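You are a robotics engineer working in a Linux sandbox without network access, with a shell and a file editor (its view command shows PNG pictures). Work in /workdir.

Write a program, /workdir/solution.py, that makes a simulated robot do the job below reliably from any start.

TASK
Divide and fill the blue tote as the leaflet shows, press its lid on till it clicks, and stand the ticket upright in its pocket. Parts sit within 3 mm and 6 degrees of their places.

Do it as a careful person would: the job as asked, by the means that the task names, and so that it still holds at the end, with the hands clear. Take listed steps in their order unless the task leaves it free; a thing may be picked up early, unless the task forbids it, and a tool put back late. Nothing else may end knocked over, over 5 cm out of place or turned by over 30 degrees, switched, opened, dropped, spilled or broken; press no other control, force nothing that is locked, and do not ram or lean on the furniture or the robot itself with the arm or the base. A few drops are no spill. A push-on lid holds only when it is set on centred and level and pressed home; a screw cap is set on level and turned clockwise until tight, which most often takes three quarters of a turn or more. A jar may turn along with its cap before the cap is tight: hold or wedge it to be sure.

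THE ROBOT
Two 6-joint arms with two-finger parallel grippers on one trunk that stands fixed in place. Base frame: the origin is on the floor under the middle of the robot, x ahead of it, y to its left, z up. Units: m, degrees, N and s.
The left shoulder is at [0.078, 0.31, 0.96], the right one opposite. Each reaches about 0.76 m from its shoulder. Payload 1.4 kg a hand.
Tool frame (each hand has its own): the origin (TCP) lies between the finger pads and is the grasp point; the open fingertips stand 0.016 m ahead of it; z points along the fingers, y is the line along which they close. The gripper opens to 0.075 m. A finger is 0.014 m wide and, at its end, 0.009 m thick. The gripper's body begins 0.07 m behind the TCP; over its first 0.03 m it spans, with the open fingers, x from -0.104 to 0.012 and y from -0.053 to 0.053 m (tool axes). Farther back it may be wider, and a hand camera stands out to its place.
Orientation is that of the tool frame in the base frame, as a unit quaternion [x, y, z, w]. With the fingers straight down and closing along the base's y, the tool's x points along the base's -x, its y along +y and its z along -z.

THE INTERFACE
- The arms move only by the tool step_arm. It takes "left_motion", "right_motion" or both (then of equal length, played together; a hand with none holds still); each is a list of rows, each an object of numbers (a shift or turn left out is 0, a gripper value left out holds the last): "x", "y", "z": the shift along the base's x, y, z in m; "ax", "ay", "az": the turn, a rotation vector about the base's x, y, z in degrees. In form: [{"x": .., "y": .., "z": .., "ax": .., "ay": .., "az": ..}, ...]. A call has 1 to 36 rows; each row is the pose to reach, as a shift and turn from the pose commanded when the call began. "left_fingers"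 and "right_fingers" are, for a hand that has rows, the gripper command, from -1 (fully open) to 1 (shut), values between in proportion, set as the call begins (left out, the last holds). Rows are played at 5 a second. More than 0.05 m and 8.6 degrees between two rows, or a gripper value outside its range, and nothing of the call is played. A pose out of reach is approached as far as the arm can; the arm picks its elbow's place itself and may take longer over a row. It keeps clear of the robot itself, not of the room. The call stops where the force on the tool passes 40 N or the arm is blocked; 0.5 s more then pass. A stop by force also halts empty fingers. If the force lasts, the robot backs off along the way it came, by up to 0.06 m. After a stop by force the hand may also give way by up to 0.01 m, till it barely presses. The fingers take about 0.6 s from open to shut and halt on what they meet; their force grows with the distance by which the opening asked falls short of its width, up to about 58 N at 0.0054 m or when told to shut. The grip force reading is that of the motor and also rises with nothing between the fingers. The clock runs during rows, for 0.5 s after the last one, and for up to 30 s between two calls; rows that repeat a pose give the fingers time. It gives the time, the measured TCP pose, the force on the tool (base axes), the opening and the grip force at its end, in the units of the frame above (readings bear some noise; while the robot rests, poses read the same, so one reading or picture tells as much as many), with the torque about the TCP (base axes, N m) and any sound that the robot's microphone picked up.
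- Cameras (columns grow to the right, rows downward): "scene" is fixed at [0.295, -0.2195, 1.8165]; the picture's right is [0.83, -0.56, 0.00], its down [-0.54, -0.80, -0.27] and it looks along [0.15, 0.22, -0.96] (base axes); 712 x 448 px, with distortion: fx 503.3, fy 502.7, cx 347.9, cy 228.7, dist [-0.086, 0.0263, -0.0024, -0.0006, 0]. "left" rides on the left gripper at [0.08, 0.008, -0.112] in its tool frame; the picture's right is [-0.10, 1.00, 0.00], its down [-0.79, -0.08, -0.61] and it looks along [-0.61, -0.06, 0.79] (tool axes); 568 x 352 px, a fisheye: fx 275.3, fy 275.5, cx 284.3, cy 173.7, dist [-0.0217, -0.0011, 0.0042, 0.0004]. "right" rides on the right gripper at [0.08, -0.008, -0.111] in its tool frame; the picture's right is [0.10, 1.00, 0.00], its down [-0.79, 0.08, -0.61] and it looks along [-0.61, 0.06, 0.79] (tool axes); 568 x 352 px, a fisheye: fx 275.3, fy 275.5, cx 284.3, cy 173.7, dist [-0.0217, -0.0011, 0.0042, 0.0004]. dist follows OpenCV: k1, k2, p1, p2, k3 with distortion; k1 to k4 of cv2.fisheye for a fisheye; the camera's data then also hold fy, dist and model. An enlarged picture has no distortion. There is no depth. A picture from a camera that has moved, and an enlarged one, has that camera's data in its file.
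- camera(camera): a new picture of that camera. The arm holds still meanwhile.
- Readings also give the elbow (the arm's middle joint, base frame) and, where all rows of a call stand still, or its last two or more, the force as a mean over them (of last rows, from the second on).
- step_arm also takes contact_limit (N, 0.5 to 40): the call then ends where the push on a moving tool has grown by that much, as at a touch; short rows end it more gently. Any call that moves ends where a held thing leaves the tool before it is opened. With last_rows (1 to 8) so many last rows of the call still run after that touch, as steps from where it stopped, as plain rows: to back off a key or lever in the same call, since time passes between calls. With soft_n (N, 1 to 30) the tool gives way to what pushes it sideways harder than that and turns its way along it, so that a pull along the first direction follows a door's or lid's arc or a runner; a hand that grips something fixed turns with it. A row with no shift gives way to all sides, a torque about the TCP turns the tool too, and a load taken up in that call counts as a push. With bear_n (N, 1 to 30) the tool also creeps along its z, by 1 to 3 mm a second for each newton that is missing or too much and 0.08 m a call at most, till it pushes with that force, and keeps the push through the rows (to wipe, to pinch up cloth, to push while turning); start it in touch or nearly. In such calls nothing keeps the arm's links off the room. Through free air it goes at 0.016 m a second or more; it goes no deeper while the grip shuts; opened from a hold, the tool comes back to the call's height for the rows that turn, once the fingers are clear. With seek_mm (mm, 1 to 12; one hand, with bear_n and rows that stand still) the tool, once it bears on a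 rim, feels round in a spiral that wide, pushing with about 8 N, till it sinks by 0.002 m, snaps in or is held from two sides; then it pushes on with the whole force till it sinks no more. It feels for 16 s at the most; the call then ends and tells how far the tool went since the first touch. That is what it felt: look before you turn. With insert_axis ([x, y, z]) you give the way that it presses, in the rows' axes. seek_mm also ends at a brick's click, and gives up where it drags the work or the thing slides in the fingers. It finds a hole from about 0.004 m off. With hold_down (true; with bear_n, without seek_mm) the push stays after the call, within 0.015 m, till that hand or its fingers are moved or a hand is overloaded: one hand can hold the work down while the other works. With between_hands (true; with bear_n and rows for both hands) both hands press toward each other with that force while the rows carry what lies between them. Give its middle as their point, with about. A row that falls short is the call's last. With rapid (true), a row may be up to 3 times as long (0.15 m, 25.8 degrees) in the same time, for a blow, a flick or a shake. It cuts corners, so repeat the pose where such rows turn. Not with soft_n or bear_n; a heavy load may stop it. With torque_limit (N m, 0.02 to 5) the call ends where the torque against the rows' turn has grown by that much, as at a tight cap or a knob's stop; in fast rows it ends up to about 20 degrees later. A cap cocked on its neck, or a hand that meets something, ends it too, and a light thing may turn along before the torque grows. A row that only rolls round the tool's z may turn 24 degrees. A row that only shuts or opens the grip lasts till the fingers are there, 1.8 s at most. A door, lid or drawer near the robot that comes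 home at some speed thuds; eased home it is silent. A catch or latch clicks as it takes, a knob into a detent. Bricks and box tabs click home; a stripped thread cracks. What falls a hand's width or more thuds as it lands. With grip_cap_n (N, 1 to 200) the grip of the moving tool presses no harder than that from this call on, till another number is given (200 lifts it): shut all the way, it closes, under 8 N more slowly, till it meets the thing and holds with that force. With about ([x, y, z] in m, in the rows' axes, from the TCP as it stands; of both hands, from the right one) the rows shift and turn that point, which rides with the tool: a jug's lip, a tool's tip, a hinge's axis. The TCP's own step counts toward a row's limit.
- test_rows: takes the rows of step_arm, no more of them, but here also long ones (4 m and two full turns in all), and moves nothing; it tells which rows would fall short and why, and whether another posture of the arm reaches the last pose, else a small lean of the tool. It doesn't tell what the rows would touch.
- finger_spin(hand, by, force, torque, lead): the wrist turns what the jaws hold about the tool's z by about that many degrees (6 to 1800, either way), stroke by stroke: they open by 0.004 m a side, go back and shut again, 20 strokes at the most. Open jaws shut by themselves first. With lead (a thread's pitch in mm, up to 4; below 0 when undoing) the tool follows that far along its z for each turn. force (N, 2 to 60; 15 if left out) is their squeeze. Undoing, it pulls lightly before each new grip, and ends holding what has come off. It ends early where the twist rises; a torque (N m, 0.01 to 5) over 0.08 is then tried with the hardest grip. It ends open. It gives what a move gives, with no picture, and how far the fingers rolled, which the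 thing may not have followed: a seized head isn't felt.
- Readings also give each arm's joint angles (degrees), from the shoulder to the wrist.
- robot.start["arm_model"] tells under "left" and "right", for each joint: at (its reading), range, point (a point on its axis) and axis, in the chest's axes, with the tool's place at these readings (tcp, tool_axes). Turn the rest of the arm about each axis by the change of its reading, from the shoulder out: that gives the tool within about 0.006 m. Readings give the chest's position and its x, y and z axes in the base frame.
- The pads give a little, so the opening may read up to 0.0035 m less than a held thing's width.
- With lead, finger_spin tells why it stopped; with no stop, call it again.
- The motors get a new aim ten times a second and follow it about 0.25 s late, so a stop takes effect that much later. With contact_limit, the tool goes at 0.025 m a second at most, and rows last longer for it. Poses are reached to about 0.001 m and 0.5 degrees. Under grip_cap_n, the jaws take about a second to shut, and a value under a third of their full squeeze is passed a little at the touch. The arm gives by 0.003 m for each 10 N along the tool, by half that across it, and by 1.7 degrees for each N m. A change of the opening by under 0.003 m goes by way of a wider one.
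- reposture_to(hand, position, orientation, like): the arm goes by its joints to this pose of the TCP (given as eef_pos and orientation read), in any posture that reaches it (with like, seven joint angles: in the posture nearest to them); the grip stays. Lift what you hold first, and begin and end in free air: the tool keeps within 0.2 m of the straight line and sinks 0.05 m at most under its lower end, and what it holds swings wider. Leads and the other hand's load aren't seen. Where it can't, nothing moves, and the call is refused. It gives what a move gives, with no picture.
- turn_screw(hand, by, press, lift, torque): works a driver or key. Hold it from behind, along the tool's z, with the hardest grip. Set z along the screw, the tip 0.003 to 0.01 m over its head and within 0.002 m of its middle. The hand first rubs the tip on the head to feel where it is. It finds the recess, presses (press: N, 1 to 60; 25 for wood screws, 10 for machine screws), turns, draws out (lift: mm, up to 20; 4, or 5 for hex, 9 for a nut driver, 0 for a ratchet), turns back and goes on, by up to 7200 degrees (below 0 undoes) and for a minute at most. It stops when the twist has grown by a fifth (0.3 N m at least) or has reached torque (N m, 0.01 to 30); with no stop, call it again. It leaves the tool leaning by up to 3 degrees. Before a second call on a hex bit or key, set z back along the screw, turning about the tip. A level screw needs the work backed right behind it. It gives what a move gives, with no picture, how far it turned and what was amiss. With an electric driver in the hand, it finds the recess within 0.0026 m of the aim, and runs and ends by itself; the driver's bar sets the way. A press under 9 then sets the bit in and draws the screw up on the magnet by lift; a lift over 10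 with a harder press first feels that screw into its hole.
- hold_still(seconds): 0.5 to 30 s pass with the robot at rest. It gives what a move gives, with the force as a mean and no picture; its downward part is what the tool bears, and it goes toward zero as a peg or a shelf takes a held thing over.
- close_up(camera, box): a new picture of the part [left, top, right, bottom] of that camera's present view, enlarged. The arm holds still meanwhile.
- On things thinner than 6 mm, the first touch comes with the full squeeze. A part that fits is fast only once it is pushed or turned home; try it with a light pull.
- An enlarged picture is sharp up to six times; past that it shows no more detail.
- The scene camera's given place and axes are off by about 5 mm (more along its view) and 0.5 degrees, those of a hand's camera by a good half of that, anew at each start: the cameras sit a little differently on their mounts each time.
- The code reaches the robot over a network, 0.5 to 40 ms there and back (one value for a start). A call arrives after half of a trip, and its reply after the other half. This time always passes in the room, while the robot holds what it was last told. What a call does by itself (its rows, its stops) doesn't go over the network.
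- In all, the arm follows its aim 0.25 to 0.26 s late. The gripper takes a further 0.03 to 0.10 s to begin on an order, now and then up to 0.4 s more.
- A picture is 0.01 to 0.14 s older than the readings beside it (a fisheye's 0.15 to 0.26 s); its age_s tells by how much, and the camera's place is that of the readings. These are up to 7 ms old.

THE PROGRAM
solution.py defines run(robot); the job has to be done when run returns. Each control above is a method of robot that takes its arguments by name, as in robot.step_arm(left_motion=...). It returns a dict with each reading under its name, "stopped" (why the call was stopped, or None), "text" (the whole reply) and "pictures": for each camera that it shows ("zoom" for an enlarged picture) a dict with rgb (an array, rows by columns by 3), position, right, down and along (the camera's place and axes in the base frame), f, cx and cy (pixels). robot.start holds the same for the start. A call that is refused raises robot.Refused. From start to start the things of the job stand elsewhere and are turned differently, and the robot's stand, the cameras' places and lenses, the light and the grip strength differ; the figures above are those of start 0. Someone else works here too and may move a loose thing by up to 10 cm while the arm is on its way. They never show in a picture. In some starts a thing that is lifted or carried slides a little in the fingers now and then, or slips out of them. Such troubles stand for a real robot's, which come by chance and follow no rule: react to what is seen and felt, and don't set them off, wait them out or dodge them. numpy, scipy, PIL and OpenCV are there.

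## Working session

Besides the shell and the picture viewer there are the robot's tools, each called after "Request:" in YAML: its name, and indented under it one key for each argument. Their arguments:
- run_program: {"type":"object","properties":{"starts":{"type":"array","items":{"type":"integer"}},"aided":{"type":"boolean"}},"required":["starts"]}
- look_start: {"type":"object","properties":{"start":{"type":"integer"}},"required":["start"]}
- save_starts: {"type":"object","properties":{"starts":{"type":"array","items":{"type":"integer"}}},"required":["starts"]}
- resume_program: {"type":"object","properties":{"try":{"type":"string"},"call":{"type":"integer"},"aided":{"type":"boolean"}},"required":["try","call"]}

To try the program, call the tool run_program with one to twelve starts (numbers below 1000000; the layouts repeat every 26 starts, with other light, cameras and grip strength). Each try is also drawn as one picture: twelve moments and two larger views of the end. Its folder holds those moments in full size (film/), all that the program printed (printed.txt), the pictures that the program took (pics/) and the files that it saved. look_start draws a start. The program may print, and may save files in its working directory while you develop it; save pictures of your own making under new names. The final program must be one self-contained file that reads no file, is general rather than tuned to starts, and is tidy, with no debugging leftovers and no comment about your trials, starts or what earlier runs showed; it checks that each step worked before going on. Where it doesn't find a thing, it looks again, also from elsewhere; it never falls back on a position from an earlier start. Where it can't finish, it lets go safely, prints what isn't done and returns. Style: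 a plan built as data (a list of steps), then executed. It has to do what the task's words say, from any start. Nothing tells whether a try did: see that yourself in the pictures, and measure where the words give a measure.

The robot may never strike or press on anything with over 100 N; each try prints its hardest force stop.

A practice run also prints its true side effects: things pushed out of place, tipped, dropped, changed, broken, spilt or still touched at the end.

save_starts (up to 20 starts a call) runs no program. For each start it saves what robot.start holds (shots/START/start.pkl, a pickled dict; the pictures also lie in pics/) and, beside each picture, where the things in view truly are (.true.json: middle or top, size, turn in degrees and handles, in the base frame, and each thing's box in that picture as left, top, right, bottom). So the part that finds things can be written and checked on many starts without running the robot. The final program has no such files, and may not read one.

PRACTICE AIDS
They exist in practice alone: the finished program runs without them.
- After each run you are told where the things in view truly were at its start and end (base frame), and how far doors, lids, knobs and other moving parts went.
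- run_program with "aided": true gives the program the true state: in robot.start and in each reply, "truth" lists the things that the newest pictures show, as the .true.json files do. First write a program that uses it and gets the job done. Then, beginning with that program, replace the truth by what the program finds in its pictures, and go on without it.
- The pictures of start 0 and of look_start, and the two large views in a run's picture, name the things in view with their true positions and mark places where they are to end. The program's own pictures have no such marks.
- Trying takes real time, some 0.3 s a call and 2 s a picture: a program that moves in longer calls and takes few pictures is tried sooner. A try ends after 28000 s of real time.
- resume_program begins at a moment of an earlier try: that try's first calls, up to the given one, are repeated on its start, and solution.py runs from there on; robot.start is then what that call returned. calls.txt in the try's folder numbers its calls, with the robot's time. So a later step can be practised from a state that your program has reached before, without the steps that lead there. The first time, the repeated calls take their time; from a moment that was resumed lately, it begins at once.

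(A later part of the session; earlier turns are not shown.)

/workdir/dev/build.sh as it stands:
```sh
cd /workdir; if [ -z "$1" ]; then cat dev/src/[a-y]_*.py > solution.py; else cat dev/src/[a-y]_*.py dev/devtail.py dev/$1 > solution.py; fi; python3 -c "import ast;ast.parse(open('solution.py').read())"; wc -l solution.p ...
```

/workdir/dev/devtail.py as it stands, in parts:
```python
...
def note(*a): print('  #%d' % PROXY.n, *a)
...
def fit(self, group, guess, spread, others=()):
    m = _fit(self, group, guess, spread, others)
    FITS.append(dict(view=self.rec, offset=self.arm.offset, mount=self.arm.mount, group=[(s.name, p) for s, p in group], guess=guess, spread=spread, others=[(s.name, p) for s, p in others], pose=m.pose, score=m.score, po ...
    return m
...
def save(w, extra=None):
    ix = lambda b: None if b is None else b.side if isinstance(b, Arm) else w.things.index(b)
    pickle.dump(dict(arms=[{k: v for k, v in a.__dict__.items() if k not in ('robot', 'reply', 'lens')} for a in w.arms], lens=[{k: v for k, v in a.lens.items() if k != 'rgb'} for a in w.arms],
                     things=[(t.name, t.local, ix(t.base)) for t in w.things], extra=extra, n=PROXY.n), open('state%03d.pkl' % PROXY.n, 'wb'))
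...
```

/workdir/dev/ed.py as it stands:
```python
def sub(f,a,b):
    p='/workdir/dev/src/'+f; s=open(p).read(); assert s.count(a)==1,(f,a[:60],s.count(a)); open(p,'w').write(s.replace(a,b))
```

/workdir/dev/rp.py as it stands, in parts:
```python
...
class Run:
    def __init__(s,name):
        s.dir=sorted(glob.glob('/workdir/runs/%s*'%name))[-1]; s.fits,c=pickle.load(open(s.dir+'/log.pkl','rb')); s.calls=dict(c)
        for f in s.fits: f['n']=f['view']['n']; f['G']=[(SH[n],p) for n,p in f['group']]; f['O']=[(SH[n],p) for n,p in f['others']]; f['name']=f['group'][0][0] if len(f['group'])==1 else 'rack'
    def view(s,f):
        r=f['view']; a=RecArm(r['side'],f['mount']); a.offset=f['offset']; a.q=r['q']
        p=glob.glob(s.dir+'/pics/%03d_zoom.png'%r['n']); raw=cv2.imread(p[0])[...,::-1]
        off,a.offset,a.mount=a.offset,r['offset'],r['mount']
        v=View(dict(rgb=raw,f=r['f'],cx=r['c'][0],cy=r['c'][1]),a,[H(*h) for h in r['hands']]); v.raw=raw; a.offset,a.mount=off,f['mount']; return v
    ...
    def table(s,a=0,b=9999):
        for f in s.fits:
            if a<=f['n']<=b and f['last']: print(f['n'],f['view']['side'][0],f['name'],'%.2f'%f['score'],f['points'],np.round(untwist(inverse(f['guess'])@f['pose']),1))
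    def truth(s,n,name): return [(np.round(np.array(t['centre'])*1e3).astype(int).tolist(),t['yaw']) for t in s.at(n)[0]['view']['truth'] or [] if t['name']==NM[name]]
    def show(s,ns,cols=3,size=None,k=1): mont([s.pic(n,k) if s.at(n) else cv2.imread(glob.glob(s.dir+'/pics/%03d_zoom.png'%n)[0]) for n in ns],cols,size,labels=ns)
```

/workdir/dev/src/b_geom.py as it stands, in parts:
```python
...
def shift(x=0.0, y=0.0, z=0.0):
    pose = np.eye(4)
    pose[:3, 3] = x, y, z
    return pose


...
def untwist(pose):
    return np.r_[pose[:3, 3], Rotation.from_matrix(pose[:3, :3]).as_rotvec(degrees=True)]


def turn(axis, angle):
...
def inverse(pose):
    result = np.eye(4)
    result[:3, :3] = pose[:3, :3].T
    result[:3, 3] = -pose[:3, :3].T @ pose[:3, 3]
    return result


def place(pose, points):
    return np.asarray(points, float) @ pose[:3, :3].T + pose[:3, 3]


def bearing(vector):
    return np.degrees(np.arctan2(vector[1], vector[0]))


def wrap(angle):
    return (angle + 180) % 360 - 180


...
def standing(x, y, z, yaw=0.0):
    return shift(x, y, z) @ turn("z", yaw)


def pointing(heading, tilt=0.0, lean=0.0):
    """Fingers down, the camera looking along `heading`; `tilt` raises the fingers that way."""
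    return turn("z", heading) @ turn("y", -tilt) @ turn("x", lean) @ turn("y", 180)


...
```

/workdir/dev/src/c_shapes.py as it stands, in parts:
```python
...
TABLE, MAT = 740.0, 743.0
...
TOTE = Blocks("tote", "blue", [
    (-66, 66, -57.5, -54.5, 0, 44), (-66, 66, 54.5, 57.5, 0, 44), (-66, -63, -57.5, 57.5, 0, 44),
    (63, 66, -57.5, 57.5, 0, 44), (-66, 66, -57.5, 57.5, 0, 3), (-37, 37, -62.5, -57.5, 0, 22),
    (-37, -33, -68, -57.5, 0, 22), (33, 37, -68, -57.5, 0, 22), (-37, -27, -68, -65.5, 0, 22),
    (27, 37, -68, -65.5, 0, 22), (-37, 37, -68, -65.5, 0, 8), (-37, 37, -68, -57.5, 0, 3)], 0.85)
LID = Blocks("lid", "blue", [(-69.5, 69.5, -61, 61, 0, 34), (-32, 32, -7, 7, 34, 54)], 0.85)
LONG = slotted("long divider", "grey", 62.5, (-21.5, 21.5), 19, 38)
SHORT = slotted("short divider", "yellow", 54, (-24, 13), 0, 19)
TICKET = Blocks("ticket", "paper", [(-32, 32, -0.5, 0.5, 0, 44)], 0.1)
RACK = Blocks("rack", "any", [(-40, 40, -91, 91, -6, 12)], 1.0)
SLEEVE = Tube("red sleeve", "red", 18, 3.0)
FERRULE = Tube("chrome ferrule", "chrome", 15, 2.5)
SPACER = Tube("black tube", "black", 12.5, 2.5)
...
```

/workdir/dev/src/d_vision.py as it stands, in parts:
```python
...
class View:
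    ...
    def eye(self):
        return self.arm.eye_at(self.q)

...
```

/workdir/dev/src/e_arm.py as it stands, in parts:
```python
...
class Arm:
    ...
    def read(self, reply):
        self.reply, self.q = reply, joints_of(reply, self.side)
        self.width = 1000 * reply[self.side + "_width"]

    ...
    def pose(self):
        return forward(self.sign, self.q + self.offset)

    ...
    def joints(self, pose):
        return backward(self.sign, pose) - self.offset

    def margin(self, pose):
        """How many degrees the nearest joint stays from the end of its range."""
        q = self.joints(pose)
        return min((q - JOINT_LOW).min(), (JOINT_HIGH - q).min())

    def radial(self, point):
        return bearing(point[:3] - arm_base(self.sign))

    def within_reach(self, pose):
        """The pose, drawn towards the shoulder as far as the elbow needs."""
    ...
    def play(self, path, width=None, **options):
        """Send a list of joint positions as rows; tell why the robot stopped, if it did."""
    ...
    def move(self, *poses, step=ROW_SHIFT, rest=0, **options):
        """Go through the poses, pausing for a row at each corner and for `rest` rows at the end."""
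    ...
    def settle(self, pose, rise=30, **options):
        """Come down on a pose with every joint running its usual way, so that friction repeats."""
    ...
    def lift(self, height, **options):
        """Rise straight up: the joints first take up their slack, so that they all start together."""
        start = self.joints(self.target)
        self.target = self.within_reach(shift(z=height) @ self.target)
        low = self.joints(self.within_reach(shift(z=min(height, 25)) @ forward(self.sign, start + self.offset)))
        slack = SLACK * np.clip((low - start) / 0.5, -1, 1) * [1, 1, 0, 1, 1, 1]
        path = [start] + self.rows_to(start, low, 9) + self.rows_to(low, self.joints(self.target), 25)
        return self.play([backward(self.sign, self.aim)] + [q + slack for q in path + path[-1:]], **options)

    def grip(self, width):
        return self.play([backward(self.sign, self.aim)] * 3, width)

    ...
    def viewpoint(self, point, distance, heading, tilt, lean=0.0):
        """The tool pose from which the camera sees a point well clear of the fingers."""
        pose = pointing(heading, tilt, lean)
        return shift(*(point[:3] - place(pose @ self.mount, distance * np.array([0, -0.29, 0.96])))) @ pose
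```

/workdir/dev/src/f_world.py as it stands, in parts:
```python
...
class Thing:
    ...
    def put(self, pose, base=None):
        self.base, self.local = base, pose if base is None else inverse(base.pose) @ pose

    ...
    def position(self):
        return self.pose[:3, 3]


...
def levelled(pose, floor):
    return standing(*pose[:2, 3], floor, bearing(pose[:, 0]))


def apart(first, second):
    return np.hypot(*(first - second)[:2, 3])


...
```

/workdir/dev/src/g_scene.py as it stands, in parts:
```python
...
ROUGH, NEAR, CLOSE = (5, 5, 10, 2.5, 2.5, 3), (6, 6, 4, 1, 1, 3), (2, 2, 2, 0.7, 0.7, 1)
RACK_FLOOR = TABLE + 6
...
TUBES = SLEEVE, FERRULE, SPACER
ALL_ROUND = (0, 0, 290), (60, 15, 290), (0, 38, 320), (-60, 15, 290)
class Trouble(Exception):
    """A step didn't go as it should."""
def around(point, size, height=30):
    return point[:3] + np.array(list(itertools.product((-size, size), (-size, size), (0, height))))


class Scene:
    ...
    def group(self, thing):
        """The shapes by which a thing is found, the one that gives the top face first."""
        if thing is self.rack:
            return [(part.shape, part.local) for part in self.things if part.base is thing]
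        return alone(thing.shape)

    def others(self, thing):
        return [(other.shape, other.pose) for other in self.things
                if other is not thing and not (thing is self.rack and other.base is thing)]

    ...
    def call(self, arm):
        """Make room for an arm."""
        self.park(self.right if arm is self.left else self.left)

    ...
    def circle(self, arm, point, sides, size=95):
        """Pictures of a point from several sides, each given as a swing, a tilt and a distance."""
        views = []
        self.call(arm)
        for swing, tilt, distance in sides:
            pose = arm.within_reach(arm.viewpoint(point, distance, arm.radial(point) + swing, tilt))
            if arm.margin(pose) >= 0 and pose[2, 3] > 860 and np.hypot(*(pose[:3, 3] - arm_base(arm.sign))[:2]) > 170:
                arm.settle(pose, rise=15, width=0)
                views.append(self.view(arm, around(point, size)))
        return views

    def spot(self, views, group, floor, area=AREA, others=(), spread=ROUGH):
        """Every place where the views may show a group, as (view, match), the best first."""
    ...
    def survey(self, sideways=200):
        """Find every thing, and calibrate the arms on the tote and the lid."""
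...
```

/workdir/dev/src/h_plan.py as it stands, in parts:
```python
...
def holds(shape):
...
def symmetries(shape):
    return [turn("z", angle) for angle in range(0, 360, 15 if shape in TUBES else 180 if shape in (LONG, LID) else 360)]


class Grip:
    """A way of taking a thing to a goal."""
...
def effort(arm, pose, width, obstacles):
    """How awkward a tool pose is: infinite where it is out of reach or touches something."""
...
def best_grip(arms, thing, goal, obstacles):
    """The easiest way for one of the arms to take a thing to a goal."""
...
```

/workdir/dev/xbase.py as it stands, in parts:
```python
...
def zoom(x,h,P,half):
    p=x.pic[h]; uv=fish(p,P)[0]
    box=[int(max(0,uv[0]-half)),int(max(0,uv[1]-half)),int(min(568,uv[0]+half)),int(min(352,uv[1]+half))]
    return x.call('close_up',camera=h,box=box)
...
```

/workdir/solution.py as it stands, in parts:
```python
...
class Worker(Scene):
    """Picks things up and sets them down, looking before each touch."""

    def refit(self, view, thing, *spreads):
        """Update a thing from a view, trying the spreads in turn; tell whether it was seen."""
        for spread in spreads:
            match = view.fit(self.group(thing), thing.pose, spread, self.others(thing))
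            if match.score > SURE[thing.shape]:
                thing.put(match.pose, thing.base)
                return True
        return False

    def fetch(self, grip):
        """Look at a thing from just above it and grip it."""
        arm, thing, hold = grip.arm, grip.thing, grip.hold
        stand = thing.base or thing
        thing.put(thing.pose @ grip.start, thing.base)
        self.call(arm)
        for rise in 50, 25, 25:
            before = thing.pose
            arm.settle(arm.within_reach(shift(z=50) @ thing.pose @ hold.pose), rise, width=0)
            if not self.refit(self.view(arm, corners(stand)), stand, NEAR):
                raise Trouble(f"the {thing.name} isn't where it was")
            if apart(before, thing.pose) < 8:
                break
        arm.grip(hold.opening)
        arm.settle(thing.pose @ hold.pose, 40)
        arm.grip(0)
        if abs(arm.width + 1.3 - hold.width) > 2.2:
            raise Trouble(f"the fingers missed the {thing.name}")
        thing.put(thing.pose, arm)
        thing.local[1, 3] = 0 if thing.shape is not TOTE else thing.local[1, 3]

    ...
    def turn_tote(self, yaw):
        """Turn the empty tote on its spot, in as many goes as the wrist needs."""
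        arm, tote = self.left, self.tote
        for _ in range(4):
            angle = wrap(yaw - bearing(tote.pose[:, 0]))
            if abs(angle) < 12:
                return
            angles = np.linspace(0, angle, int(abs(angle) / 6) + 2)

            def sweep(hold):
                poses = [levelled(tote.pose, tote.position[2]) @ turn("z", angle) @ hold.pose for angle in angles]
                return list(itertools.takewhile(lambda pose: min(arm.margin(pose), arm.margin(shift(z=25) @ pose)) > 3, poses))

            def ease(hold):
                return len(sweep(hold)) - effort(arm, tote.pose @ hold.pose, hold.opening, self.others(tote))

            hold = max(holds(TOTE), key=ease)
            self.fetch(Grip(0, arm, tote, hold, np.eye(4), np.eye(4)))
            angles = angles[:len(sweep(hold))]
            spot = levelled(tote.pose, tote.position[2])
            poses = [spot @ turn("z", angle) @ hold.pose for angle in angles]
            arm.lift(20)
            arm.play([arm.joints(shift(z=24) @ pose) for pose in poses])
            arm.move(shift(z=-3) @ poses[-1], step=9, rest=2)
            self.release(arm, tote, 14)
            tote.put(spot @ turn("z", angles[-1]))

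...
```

View /tmp/m.png

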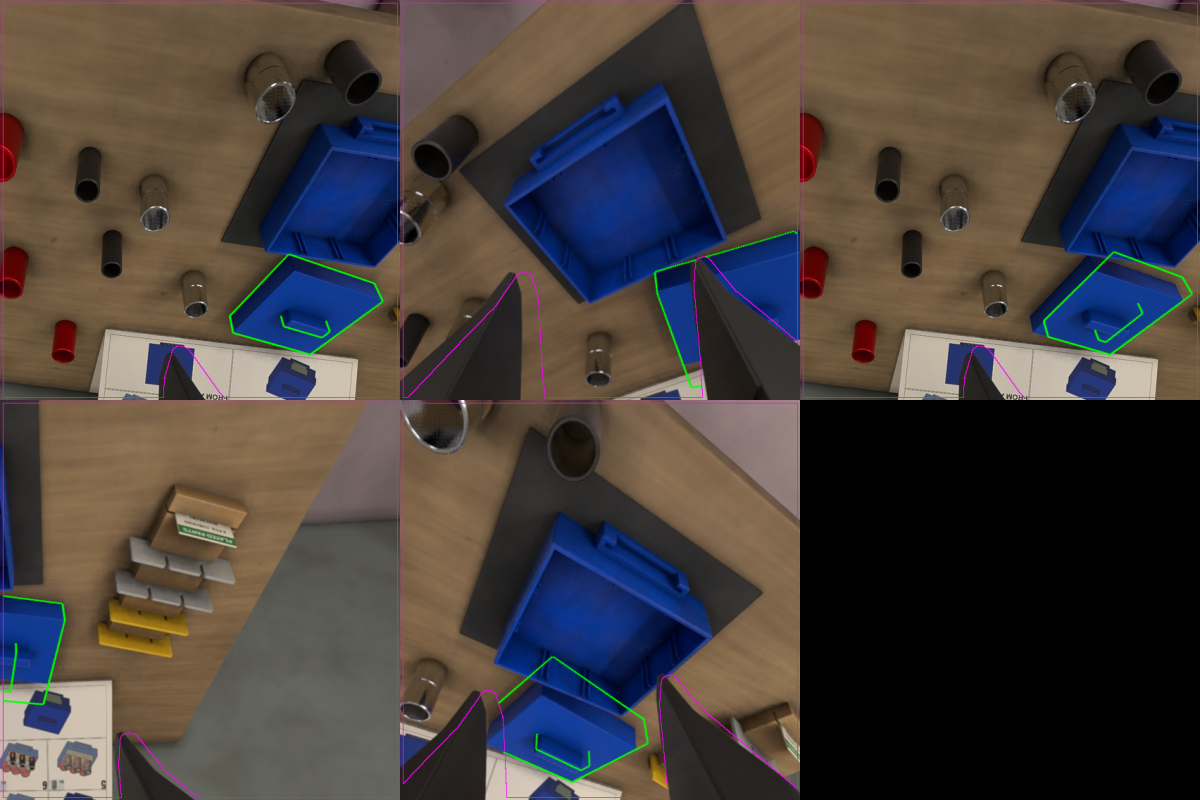

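```bash
cd /workdir/runs/014_start2; ls pics | grep png | tr '\n' ' '; ls; cd /workdir/dev; python3 - <<'E'
from rp import *
R=Run('014')
for n in range(38,55):
    if n in R.calls: c=R.calls[n]; print(n,np.array(c['left_eef_pos'])*1e3,c['left_width'],c['left_ft_force'],c['left_joint angles'])
print(R.calls[44]['text'][:900])
E
```

```text
000_left.png 000_right.png 000_scene.png 004_zoom.png 005_zoom.png 007_zoom.png 008_zoom.png 012_zoom.png 013_zoom.png 016_zoom.png 017_zoom.png 020_zoom.png 022_zoom.png 025_zoom.png 027_zoom.png 030_zoom.png 034_zoom.png 036_zoom.png 039_zoom.png 043_zoom.png 047_zoom.png 062_zoom.png 071_zoom.png calls.txt
film
film.png
log.pkl
pics
printed.txt
solution.py
state034.pkl
state045.pkl
38 [368.4 120.8 837.3] 0.0239 [-2.9, 0.7, 0.4] [26.5, 32.6, 0.0, 95.6, 50.7, 87.7, 21.7]
39 [368.4 119.8 790.4] 0.0239 [2.2, -0.9, 0.2] [26.7, 37.2, 0.0, 100.0, 41.2, 88.2, 21.9]
40 [368.2 121.4 789.7] 0.0 [-0.2, 0.2, 0.8] [26.8, 37.4, 0.0, 99.9, 41.2, 88.2, 21.9]
41 [359.5 124.6 802.4] 0.0 [0.1, -0.1, -2.1] [26.8, 35.9, 0.0, 99.3, 45.1, 88.2, 21.9]
42 [407.  101.5 809.7] 0.0 [-6.0, 4.9, 0.4] [31.6, 44.0, 0.0, 82.7, 52.0, 89.4, -20.8]
43 [411.5 102.6 785.5] 0.0 [-1.5, 1.2, 2.8] [31.3, 46.5, 0.0, 84.2, 47.5, 89.5, -21.0]
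44 [411.1 102.3 785.1] 0.0139 [1.3, 0.3, 1.3] [31.6, 46.5, 0.0, 84.3, 47.4, 90.0, -20.9]
45 [404.1 106.7 847.7] 0.0139 [-0.4, 0.1, -2.7] [31.5, 41.0, 0.0, 79.1, 59.9, 89.9, -21.0]
46 [401.4 242.9 884.2] 0.0004 [5.5, -1.2, 0.0] [5.3, 18.9, 0.0, 103.8, 55.4, 95.7, 79.7]
47 [394.  250.8 832.1] 0.0004 [-1.4, 0.8, 0.5] [4.9, 21.4, 0.0, 113.2, 44.3, 97.9, 88.0]
49 [392.3 250.2 831.9] 0.0239 [-2.7, 1.6, 0.3] [5.0, 21.4, 0.0, 113.2, 44.5, 97.9, 88.0]
50 [394.2 251.7 790.5] 0.0239 [-0.2, 0.1, 1.3] [5.0, 26.8, 0.0, 116.4, 35.6, 98.7, 88.2]
51 [394.2 251.5 789.2] 0.0013 [0.4, 0.0, 3.5] [5.0, 26.8, 0.0, 116.7, 35.5, 98.7, 88.2]
52 [385.4 251.4 862.4] 0.0013 [0.3, 0.6, -1.2] [5.4, 17.6, 0.0, 110.7, 51.8, 98.9, 88.4]
53 [387.2  91.5 891.8] 0.0013 [-4.9, 4.3, -1.9] [32.5, 25.2, 0.0, 93.0, 49.2, 85.9, -13.2]
54 [372.9  76.4 848.5] 0.0013 [0.2, -0.2, 0.0] [35.9, 28.2, 0.0, 98.8, 41.2, 86.4, -16.9]
time: 101.2
left_eef_pos: [0.4111, 0.1023, 0.7851]
left_orientation: [0.442, 0.897, -0.002, 0.015]
left_ft_force: [1.3, 0.3, 1.3]
left_mean force: [-0.11, 0.25, 1.35]
left_ft_torque: [0.02, 0.04, 0.03]
left_width: 0.0139
left_grip_force: 0.0
left_joint angles: [31.6, 46.5, 0.0, 84.3, 47.4, 90.0, -20.9]
left_elbow: [0.2367, 0.1875, 1.1416]
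right_eef_pos: [0.2825, -0.3825, 1.0026]
right_orientation: [0.001, 1.0, -0.012, -0.001]
right_ft_force: [1.7, -0.1, 0.8]
right_mean force: [1.34, -0.26, 0.54]
right_ft_torque: [-0.05, 0.0, 0.0]
right_width: 0.0002
right_grip_force: 35.7
right_joint angles: [-16.4, 1.4, 0.0, 98.0, 80.3, 91.3, -16.2]
right_elbow: [0.0862, -0.309, 1.2235]
left joints allow a turn about the tool's z of: [100.0, -140.0]
chest position: [-0.0011, -0.0004, 0.9599]
chest axes: [[1.0, 0.0, 0.0], [0.0, 1.0, 0.0], [0.0, 0.0, 1.0]]
```

```bash
cd /workdir/dev; python3 - <<'E'
s=open('rp.py').read()
s=s.replace("s.calls=dict(c)\n","s.calls=dict(c)\n        first=min(s.calls); zs=[n for n in range(first-3,max(max(s.calls),s.fits[-1]['view']['n'])+9) if n not in s.calls and (n>first or any(f['view']['n']==n for f in s.fits))]; s.files=dict(zip(zs,sorted(glob.glob(s.dir+'/pics/*zoom.png'))))\n")
s=s.replace("p=glob.glob(s.dir+'/pics/%03d_zoom.png'%r['n']); raw=cv2.imread(p[0])","raw=cv2.imread(s.files[r['n']])").replace("cv2.imread(glob.glob(s.dir+'/pics/%03d_zoom.png'%n)[0])","cv2.imread(s.files[n])")
open('rp.py','w').write(s)
E
cat > a.py <<'E'
from rp import *
R=Run('014'); R.show([37,48,55],3)
E
python3 a.py && echo ok; ls ../runs/014_start2/film
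```

```text
ok
00_0s.png
01_11s.png
02_18s.png
03_32s.png
04_40s.png
05_56s.png
06_62s.png
07_90s.png
08_97s.png
09_112s.png
10_118s.png
11_128s.png
```

View /tmp/m.png

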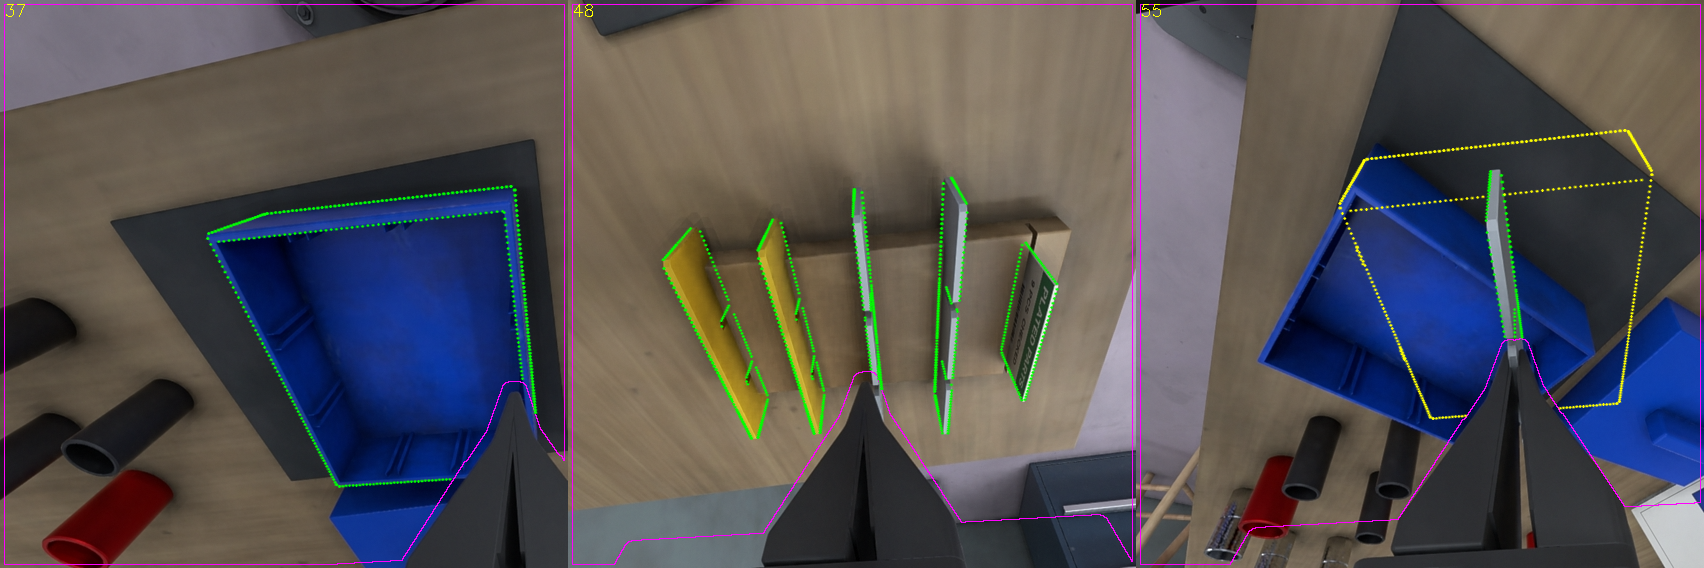

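```bash
cd /workdir/runs/014_start2/film; python3 -c "
import cv2,numpy as np
a=[cv2.imread(f) for f in ('06_62s.png','07_90s.png','08_97s.png')]; print(a[0].shape)
cv2.imwrite('/tmp/n.png',cv2.resize(np.hstack(a),None,fx=0.7,fy=0.7,interpolation=cv2.INTER_AREA))"
```

```text
(400, 640, 3)
```

View /tmp/n.png

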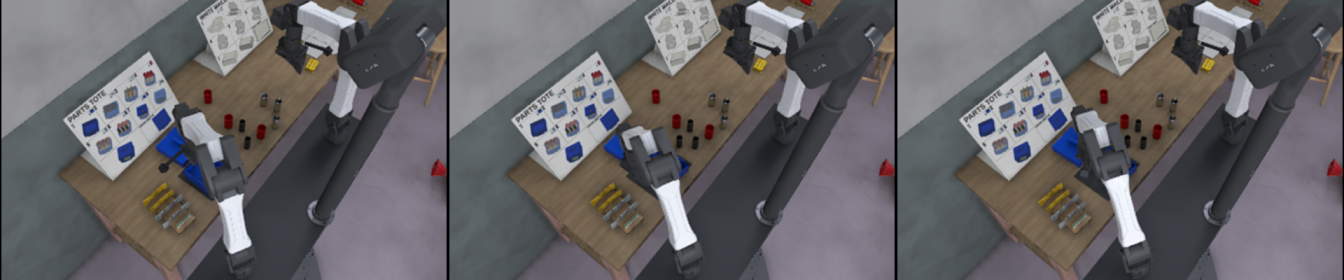

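```bash
cd /workdir/dev; python3 - <<'E'
from ed import sub
sub('e_arm.py',' * [1, 1, 0, 1, 1, 1]','')
sub('g_scene.py','pose[2, 3] > 860','pose[2, 3] > 880')
E
cat > src/i_work.py <<'E'


# ---------------------------------------------------------------- handling things

SURE = {TOTE: 0.6, LID: 0.6, RACK: 0.45, LONG: 0.5, SHORT: 0.5, TICKET: 0.35, SLEEVE: 0.45, FERRULE: 0.4, SPACER: 0.4}
IN_HAND = (2, 1, 2, 1, 2, 1), (5, 2, 6, 2, 8, 2)


def corners(thing, margin=14):
    shape = thing.shape
    low, high = ([-shape.radius] * 2 + [0], [shape.radius] * 2 + [60]) if shape in TUBES else (shape.low.min(0), shape.high.max(0))
    return place(thing.pose, list(itertools.product(*zip(np.subtract(low, margin), np.add(high, margin)))))


class Worker(Scene):
    """Picks things up and sets them down, looking before each touch."""

    def refit(self, view, thing, *spreads):
        """Update a thing from a view, trying the spreads in turn; tell whether it was seen."""
        for spread in spreads:
            match = view.fit(self.group(thing), thing.pose, spread, self.others(thing))
            if match.score > SURE[thing.shape]:
                thing.put(match.pose, thing.base)
                return True
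        return False

    def find(self, arm, thing):
        """Look for a standing thing that isn't where it was, from one side after another."""
        floor = {TOTE: MAT, RACK: RACK_FLOOR}.get(thing.shape, TABLE)
        apart_from = [other for other in self.things if other is not thing and other.base is None]
        for side in ALL_ROUND:
            views = self.circle(arm, thing.position, [side], 170)
            area = thing.position[:2] + [[-200], [200]]
            for _, match in self.spot(views, self.group(thing), floor, area, [(other.shape, other.pose) for other in apart_from]):
                if match.score > SURE[thing.shape] + 0.05 and all(apart(match.pose, other.pose) > 25 for other in apart_from):
                    same = min(symmetries(thing.shape), key=lambda way: abs(untwist(inverse(thing.pose) @ match.pose @ way)[5]))
                    thing.put(match.pose @ same if thing is self.tote else levelled(match.pose @ same, floor))
                    return
        raise Trouble(f"the {thing.name} can't be found")

    def hover(self, arm, stand, target, heights, tolerance, held=None, width=0):
        """Bring the tool over `target()`, which depends on `stand`, till the camera sees it there."""
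        stage = 0
        for _ in range(8):
            lift = shift(z=heights[stage])
            arm.settle(arm.within_reach(lift @ target()), 35, width=width if stage else 0)
            view = self.view(arm, np.vstack([corners(thing) for thing in (stand, held) if thing]))
            if held and not self.refit(view, held, *IN_HAND):
                raise Trouble(f"the {held.name} isn't seen in the fingers")
            if not self.refit(view, stand, NEAR):
                self.find(arm, stand)
                stage = 0
                continue
            point = held.local if held else shift(z=16)
            error = untwist(inverse(arm.within_reach(lift @ target()) @ point) @ arm.pose @ point)
            off = apart(arm.within_reach(lift @ target()) @ point, arm.pose @ point)
            note("hover", stand.name, error)
            if stage and off < tolerance and np.abs(error[3:]).max() < 1.5 * tolerance:
                return
            stage = int(off < 15)

    def fetch(self, grip):
        """Line the fingers up over a thing and grip it."""
        arm, thing, hold = grip.arm, grip.thing, grip.hold
        thing.put(thing.pose @ grip.start, thing.base)
        self.call(arm)
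        self.hover(arm, thing.base or thing, lambda: thing.pose @ hold.pose, (60, 28), 2.0, width=hold.opening)
        arm.move(thing.pose @ hold.pose, step=10, rest=2)
        note("down", untwist(inverse(arm.target) @ arm.pose))
        arm.grip(0)
        if not hold.width - 4 < arm.width < hold.width + 2:
            raise Trouble(f"the fingers missed the {thing.name}")
        thing.put(thing.pose, arm)
        thing.local[1, 3] = 0 if thing.shape is not TOTE else thing.local[1, 3]

    def release(self, arm, thing, gap):
        arm.grip(arm.width + gap)
        thing.put(thing.pose)
        arm.lift(70)
        note("lift", arm.q - arm.joints(arm.target), (arm.pose - arm.target)[:3, 3])

    def turn_tote(self, yaw):
        """Turn the empty tote on its spot, in as many goes as the wrist needs."""
        arm, tote = self.left, self.tote
        for _ in range(5):
            angle = wrap(yaw - bearing(tote.pose[:, 0]))
            if abs(angle) < 12:
                return
            angles = np.linspace(0, angle, int(abs(angle) / 6) + 2)

            def sweep(hold):
                poses = [levelled(tote.pose, tote.position[2]) @ turn("z", angle) @ hold.pose for angle in angles]
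                return list(itertools.takewhile(lambda pose: min(arm.margin(pose), arm.margin(shift(z=25) @ pose)) > 3, poses))

            def ease(hold):
                return len(sweep(hold)) - effort(arm, tote.pose @ hold.pose, hold.opening, self.others(tote))

            hold = max(holds(TOTE), key=ease)
            self.fetch(Grip(0, arm, tote, hold, np.eye(4), np.eye(4)))
            poses = sweep(hold)
            arm.lift(20)
            note("lift", arm.q - arm.joints(arm.target), (arm.pose - arm.target)[:3, 3])
            arm.play([arm.joints(shift(z=24) @ pose) for pose in poses])
            arm.move(shift(z=-3) @ poses[-1], step=9, rest=2)
            self.release(arm, tote, 14)
            if not self.refit(self.view(arm, corners(tote)), tote, ROUGH):
                self.find(arm, tote)
E
cat > x8.py <<'E'
def main(robot):
    w=Worker(robot); w.survey(); print([t.name[:3] for t in w.things]); save(w)
    w.turn_tote(w.left.radial(w.tote.position)-15); save(w)
    for sh,g in [(LONG,shift(0,y,3)) for y in(13,-24)]+[(SHORT,standing(x,0,3,90)) for x in(-21.5,21.5)]:
        G=min((best_grip([w.left],t,w.tote.pose@g,w.others(t)) for t in w.things if t.shape is sh and t.base is not w.tote),key=lambda G:G.cost)
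        a,t=G.arm,G.thing; w.fetch(G); note(sh.name,a.width); a.lift(80); g=g@G.end
        w.hover(a,w.tote,lambda:w.tote.pose@g@inverse(t.local),[62,50],0.7,t); save(w)
        for z in(30,12,-4):
            T=w.tote.pose@shift(z=z)@g@inverse(t.local); a.move(T,step=7,rest=2); e=untwist(inverse(w.tote.pose@g)@t.pose)
            v=w.view(a,corners(w.tote)); ok=w.refit(v,t,(2,1,2,1,4,1)),w.refit(v,w.tote,CLOSE)
            note(z,e,untwist(inverse(w.tote.pose@g)@t.pose),ok,a.reply['left_ft_force'])
            if e[2]>z+8: break
        w.release(a,t,8); t.put(w.tote.pose@g,w.tote); w.view(a,corners(w.tote))
    w.left.settle(shift(400,150,900)@pointing(0),5)
    w.right.settle(w.right.viewpoint(np.array([350,150,990.]),300,75,70),5); w.view(w.right,around(np.array([380,150,900.]),130,160))
E
sh build.sh x8.py
```

```text
1021 solution.py
```

Request:
run_program:
  starts: [2]
  aided: true

```text
start 2: the program ran to its end; ended at 302 s after 165 calls; force stops 0; side effects: none; picture: runs/015_start2/film.png
truly, at the start (base frame, m): blue tote middle [0.372, 0.063, 0.765], turned -3.0 degrees; long divider middle [0.355, 0.266, 0.765], turned -95.0 degrees; short divider middle [0.431, 0.258, 0.765], turned -95.0 degrees; long divider middle [0.393, 0.262, 0.765], turned -95.0 degrees; short divider middle [0.469, 0.255, 0.765], turned -95.0 degrees; blacked spacer tube middle [0.399, -0.188, 0.77], turned 169.0 degrees; blacked spacer tube middle [0.388, -0.099, 0.77], turned 46.0 degrees; blacked spacer tube middle [0.333, -0.132, 0.77], turned 115.0 degrees; grooved chrome ferrule middle [0.405, -0.358, 0.77], turned 140.0 degrees; grooved chrome ferrule middle [0.342, -0.367, 0.77], turned 125.0 degrees; grooved chrome ferrule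 middle [0.299, -0.285, 0.77], turned 142.0 degrees; anodised grip sleeve middle [0.457, -0.172, 0.77], turned 98.0 degrees; anodised grip sleeve middle [0.32, -0.211, 0.77], turned 78.0 degrees; anodised grip sleeve middle [0.61, -0.228, 0.77], turned 177.0 degrees; batch ticket middle [0.318, 0.269, 0.768], turned -95.0 degrees; tote lid middle [0.543, 0.039, 0.767], turned -178.0 degrees
truly, at the end (base frame, m): blue tote middle [0.372, 0.061, 0.765], turned -51.0 degrees; long divider middle [0.357, 0.049, 0.766], turned 129.0 degrees; short divider middle [0.363, 0.081, 0.766], turned 39.0 degrees; long divider middle [0.386, 0.073, 0.766], turned 129.0 degrees; short divider middle [0.39, 0.048, 0.766], turned 39.0 degrees; blacked spacer tube middle [0.399, -0.188, 0.77], turned 169.0 degrees; blacked spacer tube middle [0.388, -0.099, 0.77], turned 46.0 degrees; blacked spacer tube middle [0.333, -0.132, 0.77], turned 115.0 degrees; grooved chrome ferrule middle [0.405, -0.358, 0.77], turned 140.0 degrees; grooved chrome ferrule middle [0.342, -0.367, 0.77], turned 125.0 degrees; grooved chrome ferrule middle [0.299, -0.285, 0.77], turned 142.0 degrees; anodised grip sleeve middle [0.457, -0.172, 0.77], turned 98.0 degrees; anodised grip sleeve middle [0.32, -0.211, 0.77], turned 78.0 degrees; anodised grip sleeve middle [0.61, -0.228, 0.77], turned 177.0 degrees; batch ticket middle [0.315, 0.269, 0.768], turned -95.0 degrees; tote lid middle [0.543, 0.039, 0.767], turned -178.0 degrees
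) [1.6, -1.0, 4.9]
  #71 lift [-0.1 -0.  -0.5  1.   0.2  0. ] [-0.5  1.8  2.3]
  #75 hover rack [-0.  -2.6 -2.4  0.1  1.2 -0.1]
  #77 hover rack [-0.7 -1.2 -1.   0.2  0.1 -0.2]
  #78 down [-0.1  2.   2.1 -0.5  0.2 -0.1]
  #79 long divider 1.4
  #83 hover tote [-2.2  1.6 -0.6  0.6 -0.7  0.6]
  #85 hover tote [-2.7  0.5 -2.9  0.1 -0.1  0.2]
  #87 hover tote [ 0.4 -1.4 -1.1 -0.1 -0.2 -0.2]
  #89 hover tote [ 0.1  1.3 -0.9  0.1 -0.   0.1]
  #91 hover tote [-0.6 -1.4  1.2 -0.1  0.1 -0.2]
  #93 hover tote [-1.9  0.5 -0.9  0.1 -0.   0. ]
  #95 hover tote [ 0.5 -0.5 -0.1  0.1  0.  -0. ]
  #97 hover tote [-0.2 -0.1  0.2 -0.1  0.1  0.1]
  #99 30 [ 0.6 -0.4 38.  -0.1  0.1  0.2] [ 1.  -0.5 38.1 -0.  -1.2  0.1] (True, True) [0.9, 1.3, 5.5]
  #101 lift [ 0.   0.8 -1.9  1.4  0.3  0.1] [ 2.8 -1.7  3.1]
  #104 hover rack [-2.1  3.9 -4.2 -1.4  0.8  0.3]
  #106 hover rack [ 0.8 -1.8  3.1  0.1  0.1 -0.1]
  #107 down [ 0.9 -1.   0.1  0.2  0.1 -0.2]
  #108 short divider 1.7
  #112 hover tote [-4.7 -0.5 -0.1 -0.3  1.3  0.6]
  #114 hover tote [ 1.1 -0.  -0.7 -0.1  0.3  0.2]
  #116 hover tote [ 0.5 -0.7  0.5 -0.1 -0.  -0.1]
  #118 hover tote [-0.4  1.2  0.4 -0.   0.2 -0.1]
  #120 hover tote [ 0.4 -1.2  0.8  0.1 -0.2  0. ]
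  #122 hover tote [ 0.2  0.9 -0.5 -0.1 -0.1  0. ]
  #124 hover tote [-0.6 -0.3  0.2  0.1  0.2  0.1]
  #126 30 [ 0.6 -0.1 29.7  0.  -0.1  0.2] [-0.3 -0.4 29.3 -0.  -0.3  0.1] (True, True) [-0.1, 0.4, 0.4]
  #128 12 [-0.6  0.1 11.2  0.4 -0.1  0.1] [-0.1 -0.5 11.5 -0.1 -0.4  0. ] (True, True) [1.0, 0.9, 1.0]
  #130 -4 [-0.8 -0.2  0.5  0.  -0.4 -0.1] [-0.  -0.5  1.  -0.1 -0.3  0. ] (True, True) [0.1, 0.7, 5.1]
  #132 lift [ 0.1  0.4 -1.2  1.2  0.4  0.2] [ 1.4 -0.7  2.3]
  #136 hover rack [ 0.1  3.4 -5.7 -3.7 -0.6  0.7]
  #138 hover rack [ 0.6 -0.5  4.9  1.1 -0.   0. ]
  #139 down [ 0.5  0.   0.4 -0.  -0.1  0. ]
  #140 short divider 1.6
  #144 hover tote [-3.5  0.7  2.  -1.1  1.3  0.3]
  #146 hover tote [-0.3 -0.8  0.4 -0.4  0.2 -0.1]
  #148 hover tote [-0.7  1.7 -1.9  0.3  0.5 -0.1]
  #150 hover tote [ 2.  -2.6  1.3 -0.1 -0.1  0.1]
  #152 hover tote [-0.5 -0.  -0.1 -0.1  0.   0. ]
  #154 30 [-0.5  0.5 30.   0.  -0.   0.1] [-0.3 -0.6 30.2 -0.1 -0.2 -0. ] (True, True) [-0.2, 0.2, 1.0]
  #156 12 [ 0.2 -0.2 12.1 -0.2 -0.3 -0. ] [ 0.1 -0.3 12.3 -0.3 -0.7  0.1] (True, True) [0.9, 0.4, 1.2]
  #158 -4 [ 0.2 -0.1 -0.7 -0.  -0.6  0.1] [ 0.2 -0.2 -0.3  0.  -0.7  0. ] (True, True) [-0.5, 1.7, 4.2]
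  #160 lift [ 0.3  0.2 -0.8  1.1  0.6  0.3] [-0.6  0.1  2. ]
calls 165 time 302.4
```

```bash
cd /workdir/dev; head -32 ../runs/015_start2/printed.txt; cat > a.py <<'E'
from rp import *
R=Run('015'); R.table(95,101); R.table(124,131)
for n in range(82,98):
    if n in R.calls: c=R.calls[n]; print(n,np.array(c['left_eef_pos'])*1e3,c['left_joint angles'])
R.show([97,99,102,130,161,165],3)
E
python3 a.py
```

```text
['tot', 'lid', 'rac', 'sho', 'sho', 'lon', 'lon', 'tic', 'red', 'red', 'red', 'bla', 'bla', 'chr', 'bla', 'chr', 'chr']
  #36 hover tote [ 0.3 -1.3  1.2  0.5  0.5 -0.3]
  #38 hover tote [-1.  -0.2 -1.7  0.2 -0.2 -0.2]
  #39 down [ 0.4 -0.9 -0.5  0.2 -0.2 -0.1]
  #41 lift [ 0.1  0.9  0.2 -0.   0.1  0. ] [-3.2  1.3 -5.9]
  #45 lift [ 0.3 -0.2  1.  -0.5  0.9  0.8] [-2.3  1.3 -2.5]
  #49 hover rack [ 1.9 -3.8  1.1 -0.3  0.9  0.1]
  #51 hover rack [ 0.5  0.3  0.3  0.2  0.3 -0.1]
  #52 down [ 0.8 -0.3 -0.5  0.1  0.1  0.2]
  #53 long divider 1.6
  #57 hover tote [-1.9 -1.1  3.4 -0.  -1.1  0.5]
  #59 hover tote [ 0.7  1.8 -0.   0.5 -0.3 -0.2]
  #61 hover tote [ 0.1 -0.9 -1.5 -0.2  0.2  0.1]
  #63 hover tote [ 0.3  0.2 -0.1 -0.1  0.  -0. ]
  #65 30 [-0.5  0.  32.2  0.  -0.  -0. ] [-0.7 -0.2 32.3  0.1 -0.1  0.1] (True, True) [-0.7, 0.5, 2.1]
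  #67 12 [-1.1  0.6 11.6 -0.   0.2  0.2] [-0.5 -0.1 12.   0.1  0.1  0.1] (False, True) [0.8, -0.9, 1.4]
  #69 -4 [-0.9  1.3  1.1  0.1  0.1  0.3] [ 0.1 -3.3  1.1 -3.1 -0.9 -1.1] (True, True) [1.6, -1.0, 4.9]
  #71 lift [-0.1 -0.  -0.5  1.   0.2  0. ] [-0.5  1.8  2.3]
  #75 hover rack [-0.  -2.6 -2.4  0.1  1.2 -0.1]
  #77 hover rack [-0.7 -1.2 -1.   0.2  0.1 -0.2]
  #78 down [-0.1  2.   2.1 -0.5  0.2 -0.1]
  #79 long divider 1.4
  #83 hover tote [-2.2  1.6 -0.6  0.6 -0.7  0.6]
  #85 hover tote [-2.7  0.5 -2.9  0.1 -0.1  0.2]
  #87 hover tote [ 0.4 -1.4 -1.1 -0.1 -0.2 -0.2]
  #89 hover tote [ 0.1  1.3 -0.9  0.1 -0.   0.1]
  #91 hover tote [-0.6 -1.4  1.2 -0.1  0.1 -0.2]
  #93 hover tote [-1.9  0.5 -0.9  0.1 -0.   0. ]
  #95 hover tote [ 0.5 -0.5 -0.1  0.1  0.  -0. ]
  #97 hover tote [-0.2 -0.1  0.2 -0.1  0.1  0.1]
  #99 30 [ 0.6 -0.4 38.  -0.1  0.1  0.2] [ 1.  -0.5 38.1 -0.  -1.2  0.1] (True, True) [0.9, 1.3, 5.5]
  #101 lift [ 0.   0.8 -1.9  1.4  0.3  0.1] [ 2.8 -1.7  3.1]
95 l long divider 0.94 107 [-0.   0.   0.   0.   0.1 -0. ]
95 l tote 0.93 452 [-0.2  0.2 -0.5 -0.1  0.   0.1]
97 l long divider 0.95 107 [ 0.1 -0.  -0.1  0.  -0.1 -0. ]
97 l tote 0.94 452 [ 0.7 -0.2  0.6  0.1 -0.1 -0. ]
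99 l long divider 0.92 107 [ 0. -0. -0. -0.  0. -0.]
99 l tote 0.92 439 [-1.2  0.  -0.1 -0.1  1.2  0.1]
124 l short divider 0.90 77 [-0.1  0.1  0.   0.   0.1  0. ]
124 l tote 0.87 546 [-0.6 -0.2 -0.3 -0.   0.1  0. ]
126 l short divider 0.76 71 [-0.  -0.1  0.  -0.  -0.2 -0.1]
126 l tote 0.86 534 [-0.1  0.8  0.4 -0.   0.   0.1]
128 l short divider 0.70 41 [-0.1 -0.1 -0.1 -0.1 -0.1 -0. ]
128 l tote 0.84 525 [-0.5 -0.6 -0.5 -0.2  0.4  0. ]
130 l short divider 0.69 28 [ 0.   0.   0.   0.   0.1 -0. ]
130 l tote 0.83 520 [-0.3 -0.7 -0.5 -0.1  0.1 -0.1]
82 [350.8  51.4 846.1] [40.5, 28.2, 0.0, 99.6, 40.4, 87.3, -11.1]
84 [350.6  51.  832.9] [40.4, 30.1, 0.0, 100.2, 38.4, 86.7, -11.6]
86 [352.2  47.7 833. ] [40.6, 30.3, 0.0, 99.4, 39.0, 86.4, -11.7]
88 [352.6  49.6 832.8] [40.4, 30.5, 0.0, 99.0, 39.3, 86.7, -11.7]
90 [350.   49.1 835.6] [40.7, 30.2, 0.0, 98.9, 39.9, 86.6, -11.7]
92 [350.2  50.1 833.6] [40.5, 30.0, 0.0, 99.7, 39.1, 86.7, -11.8]
94 [351.6  48.5 834. ] [40.6, 30.4, 0.0, 99.0, 39.4, 86.6, -11.6]
96 [352.3  48.  835.4] [40.5, 30.3, 0.0, 98.9, 39.6, 86.5, -11.6]
```

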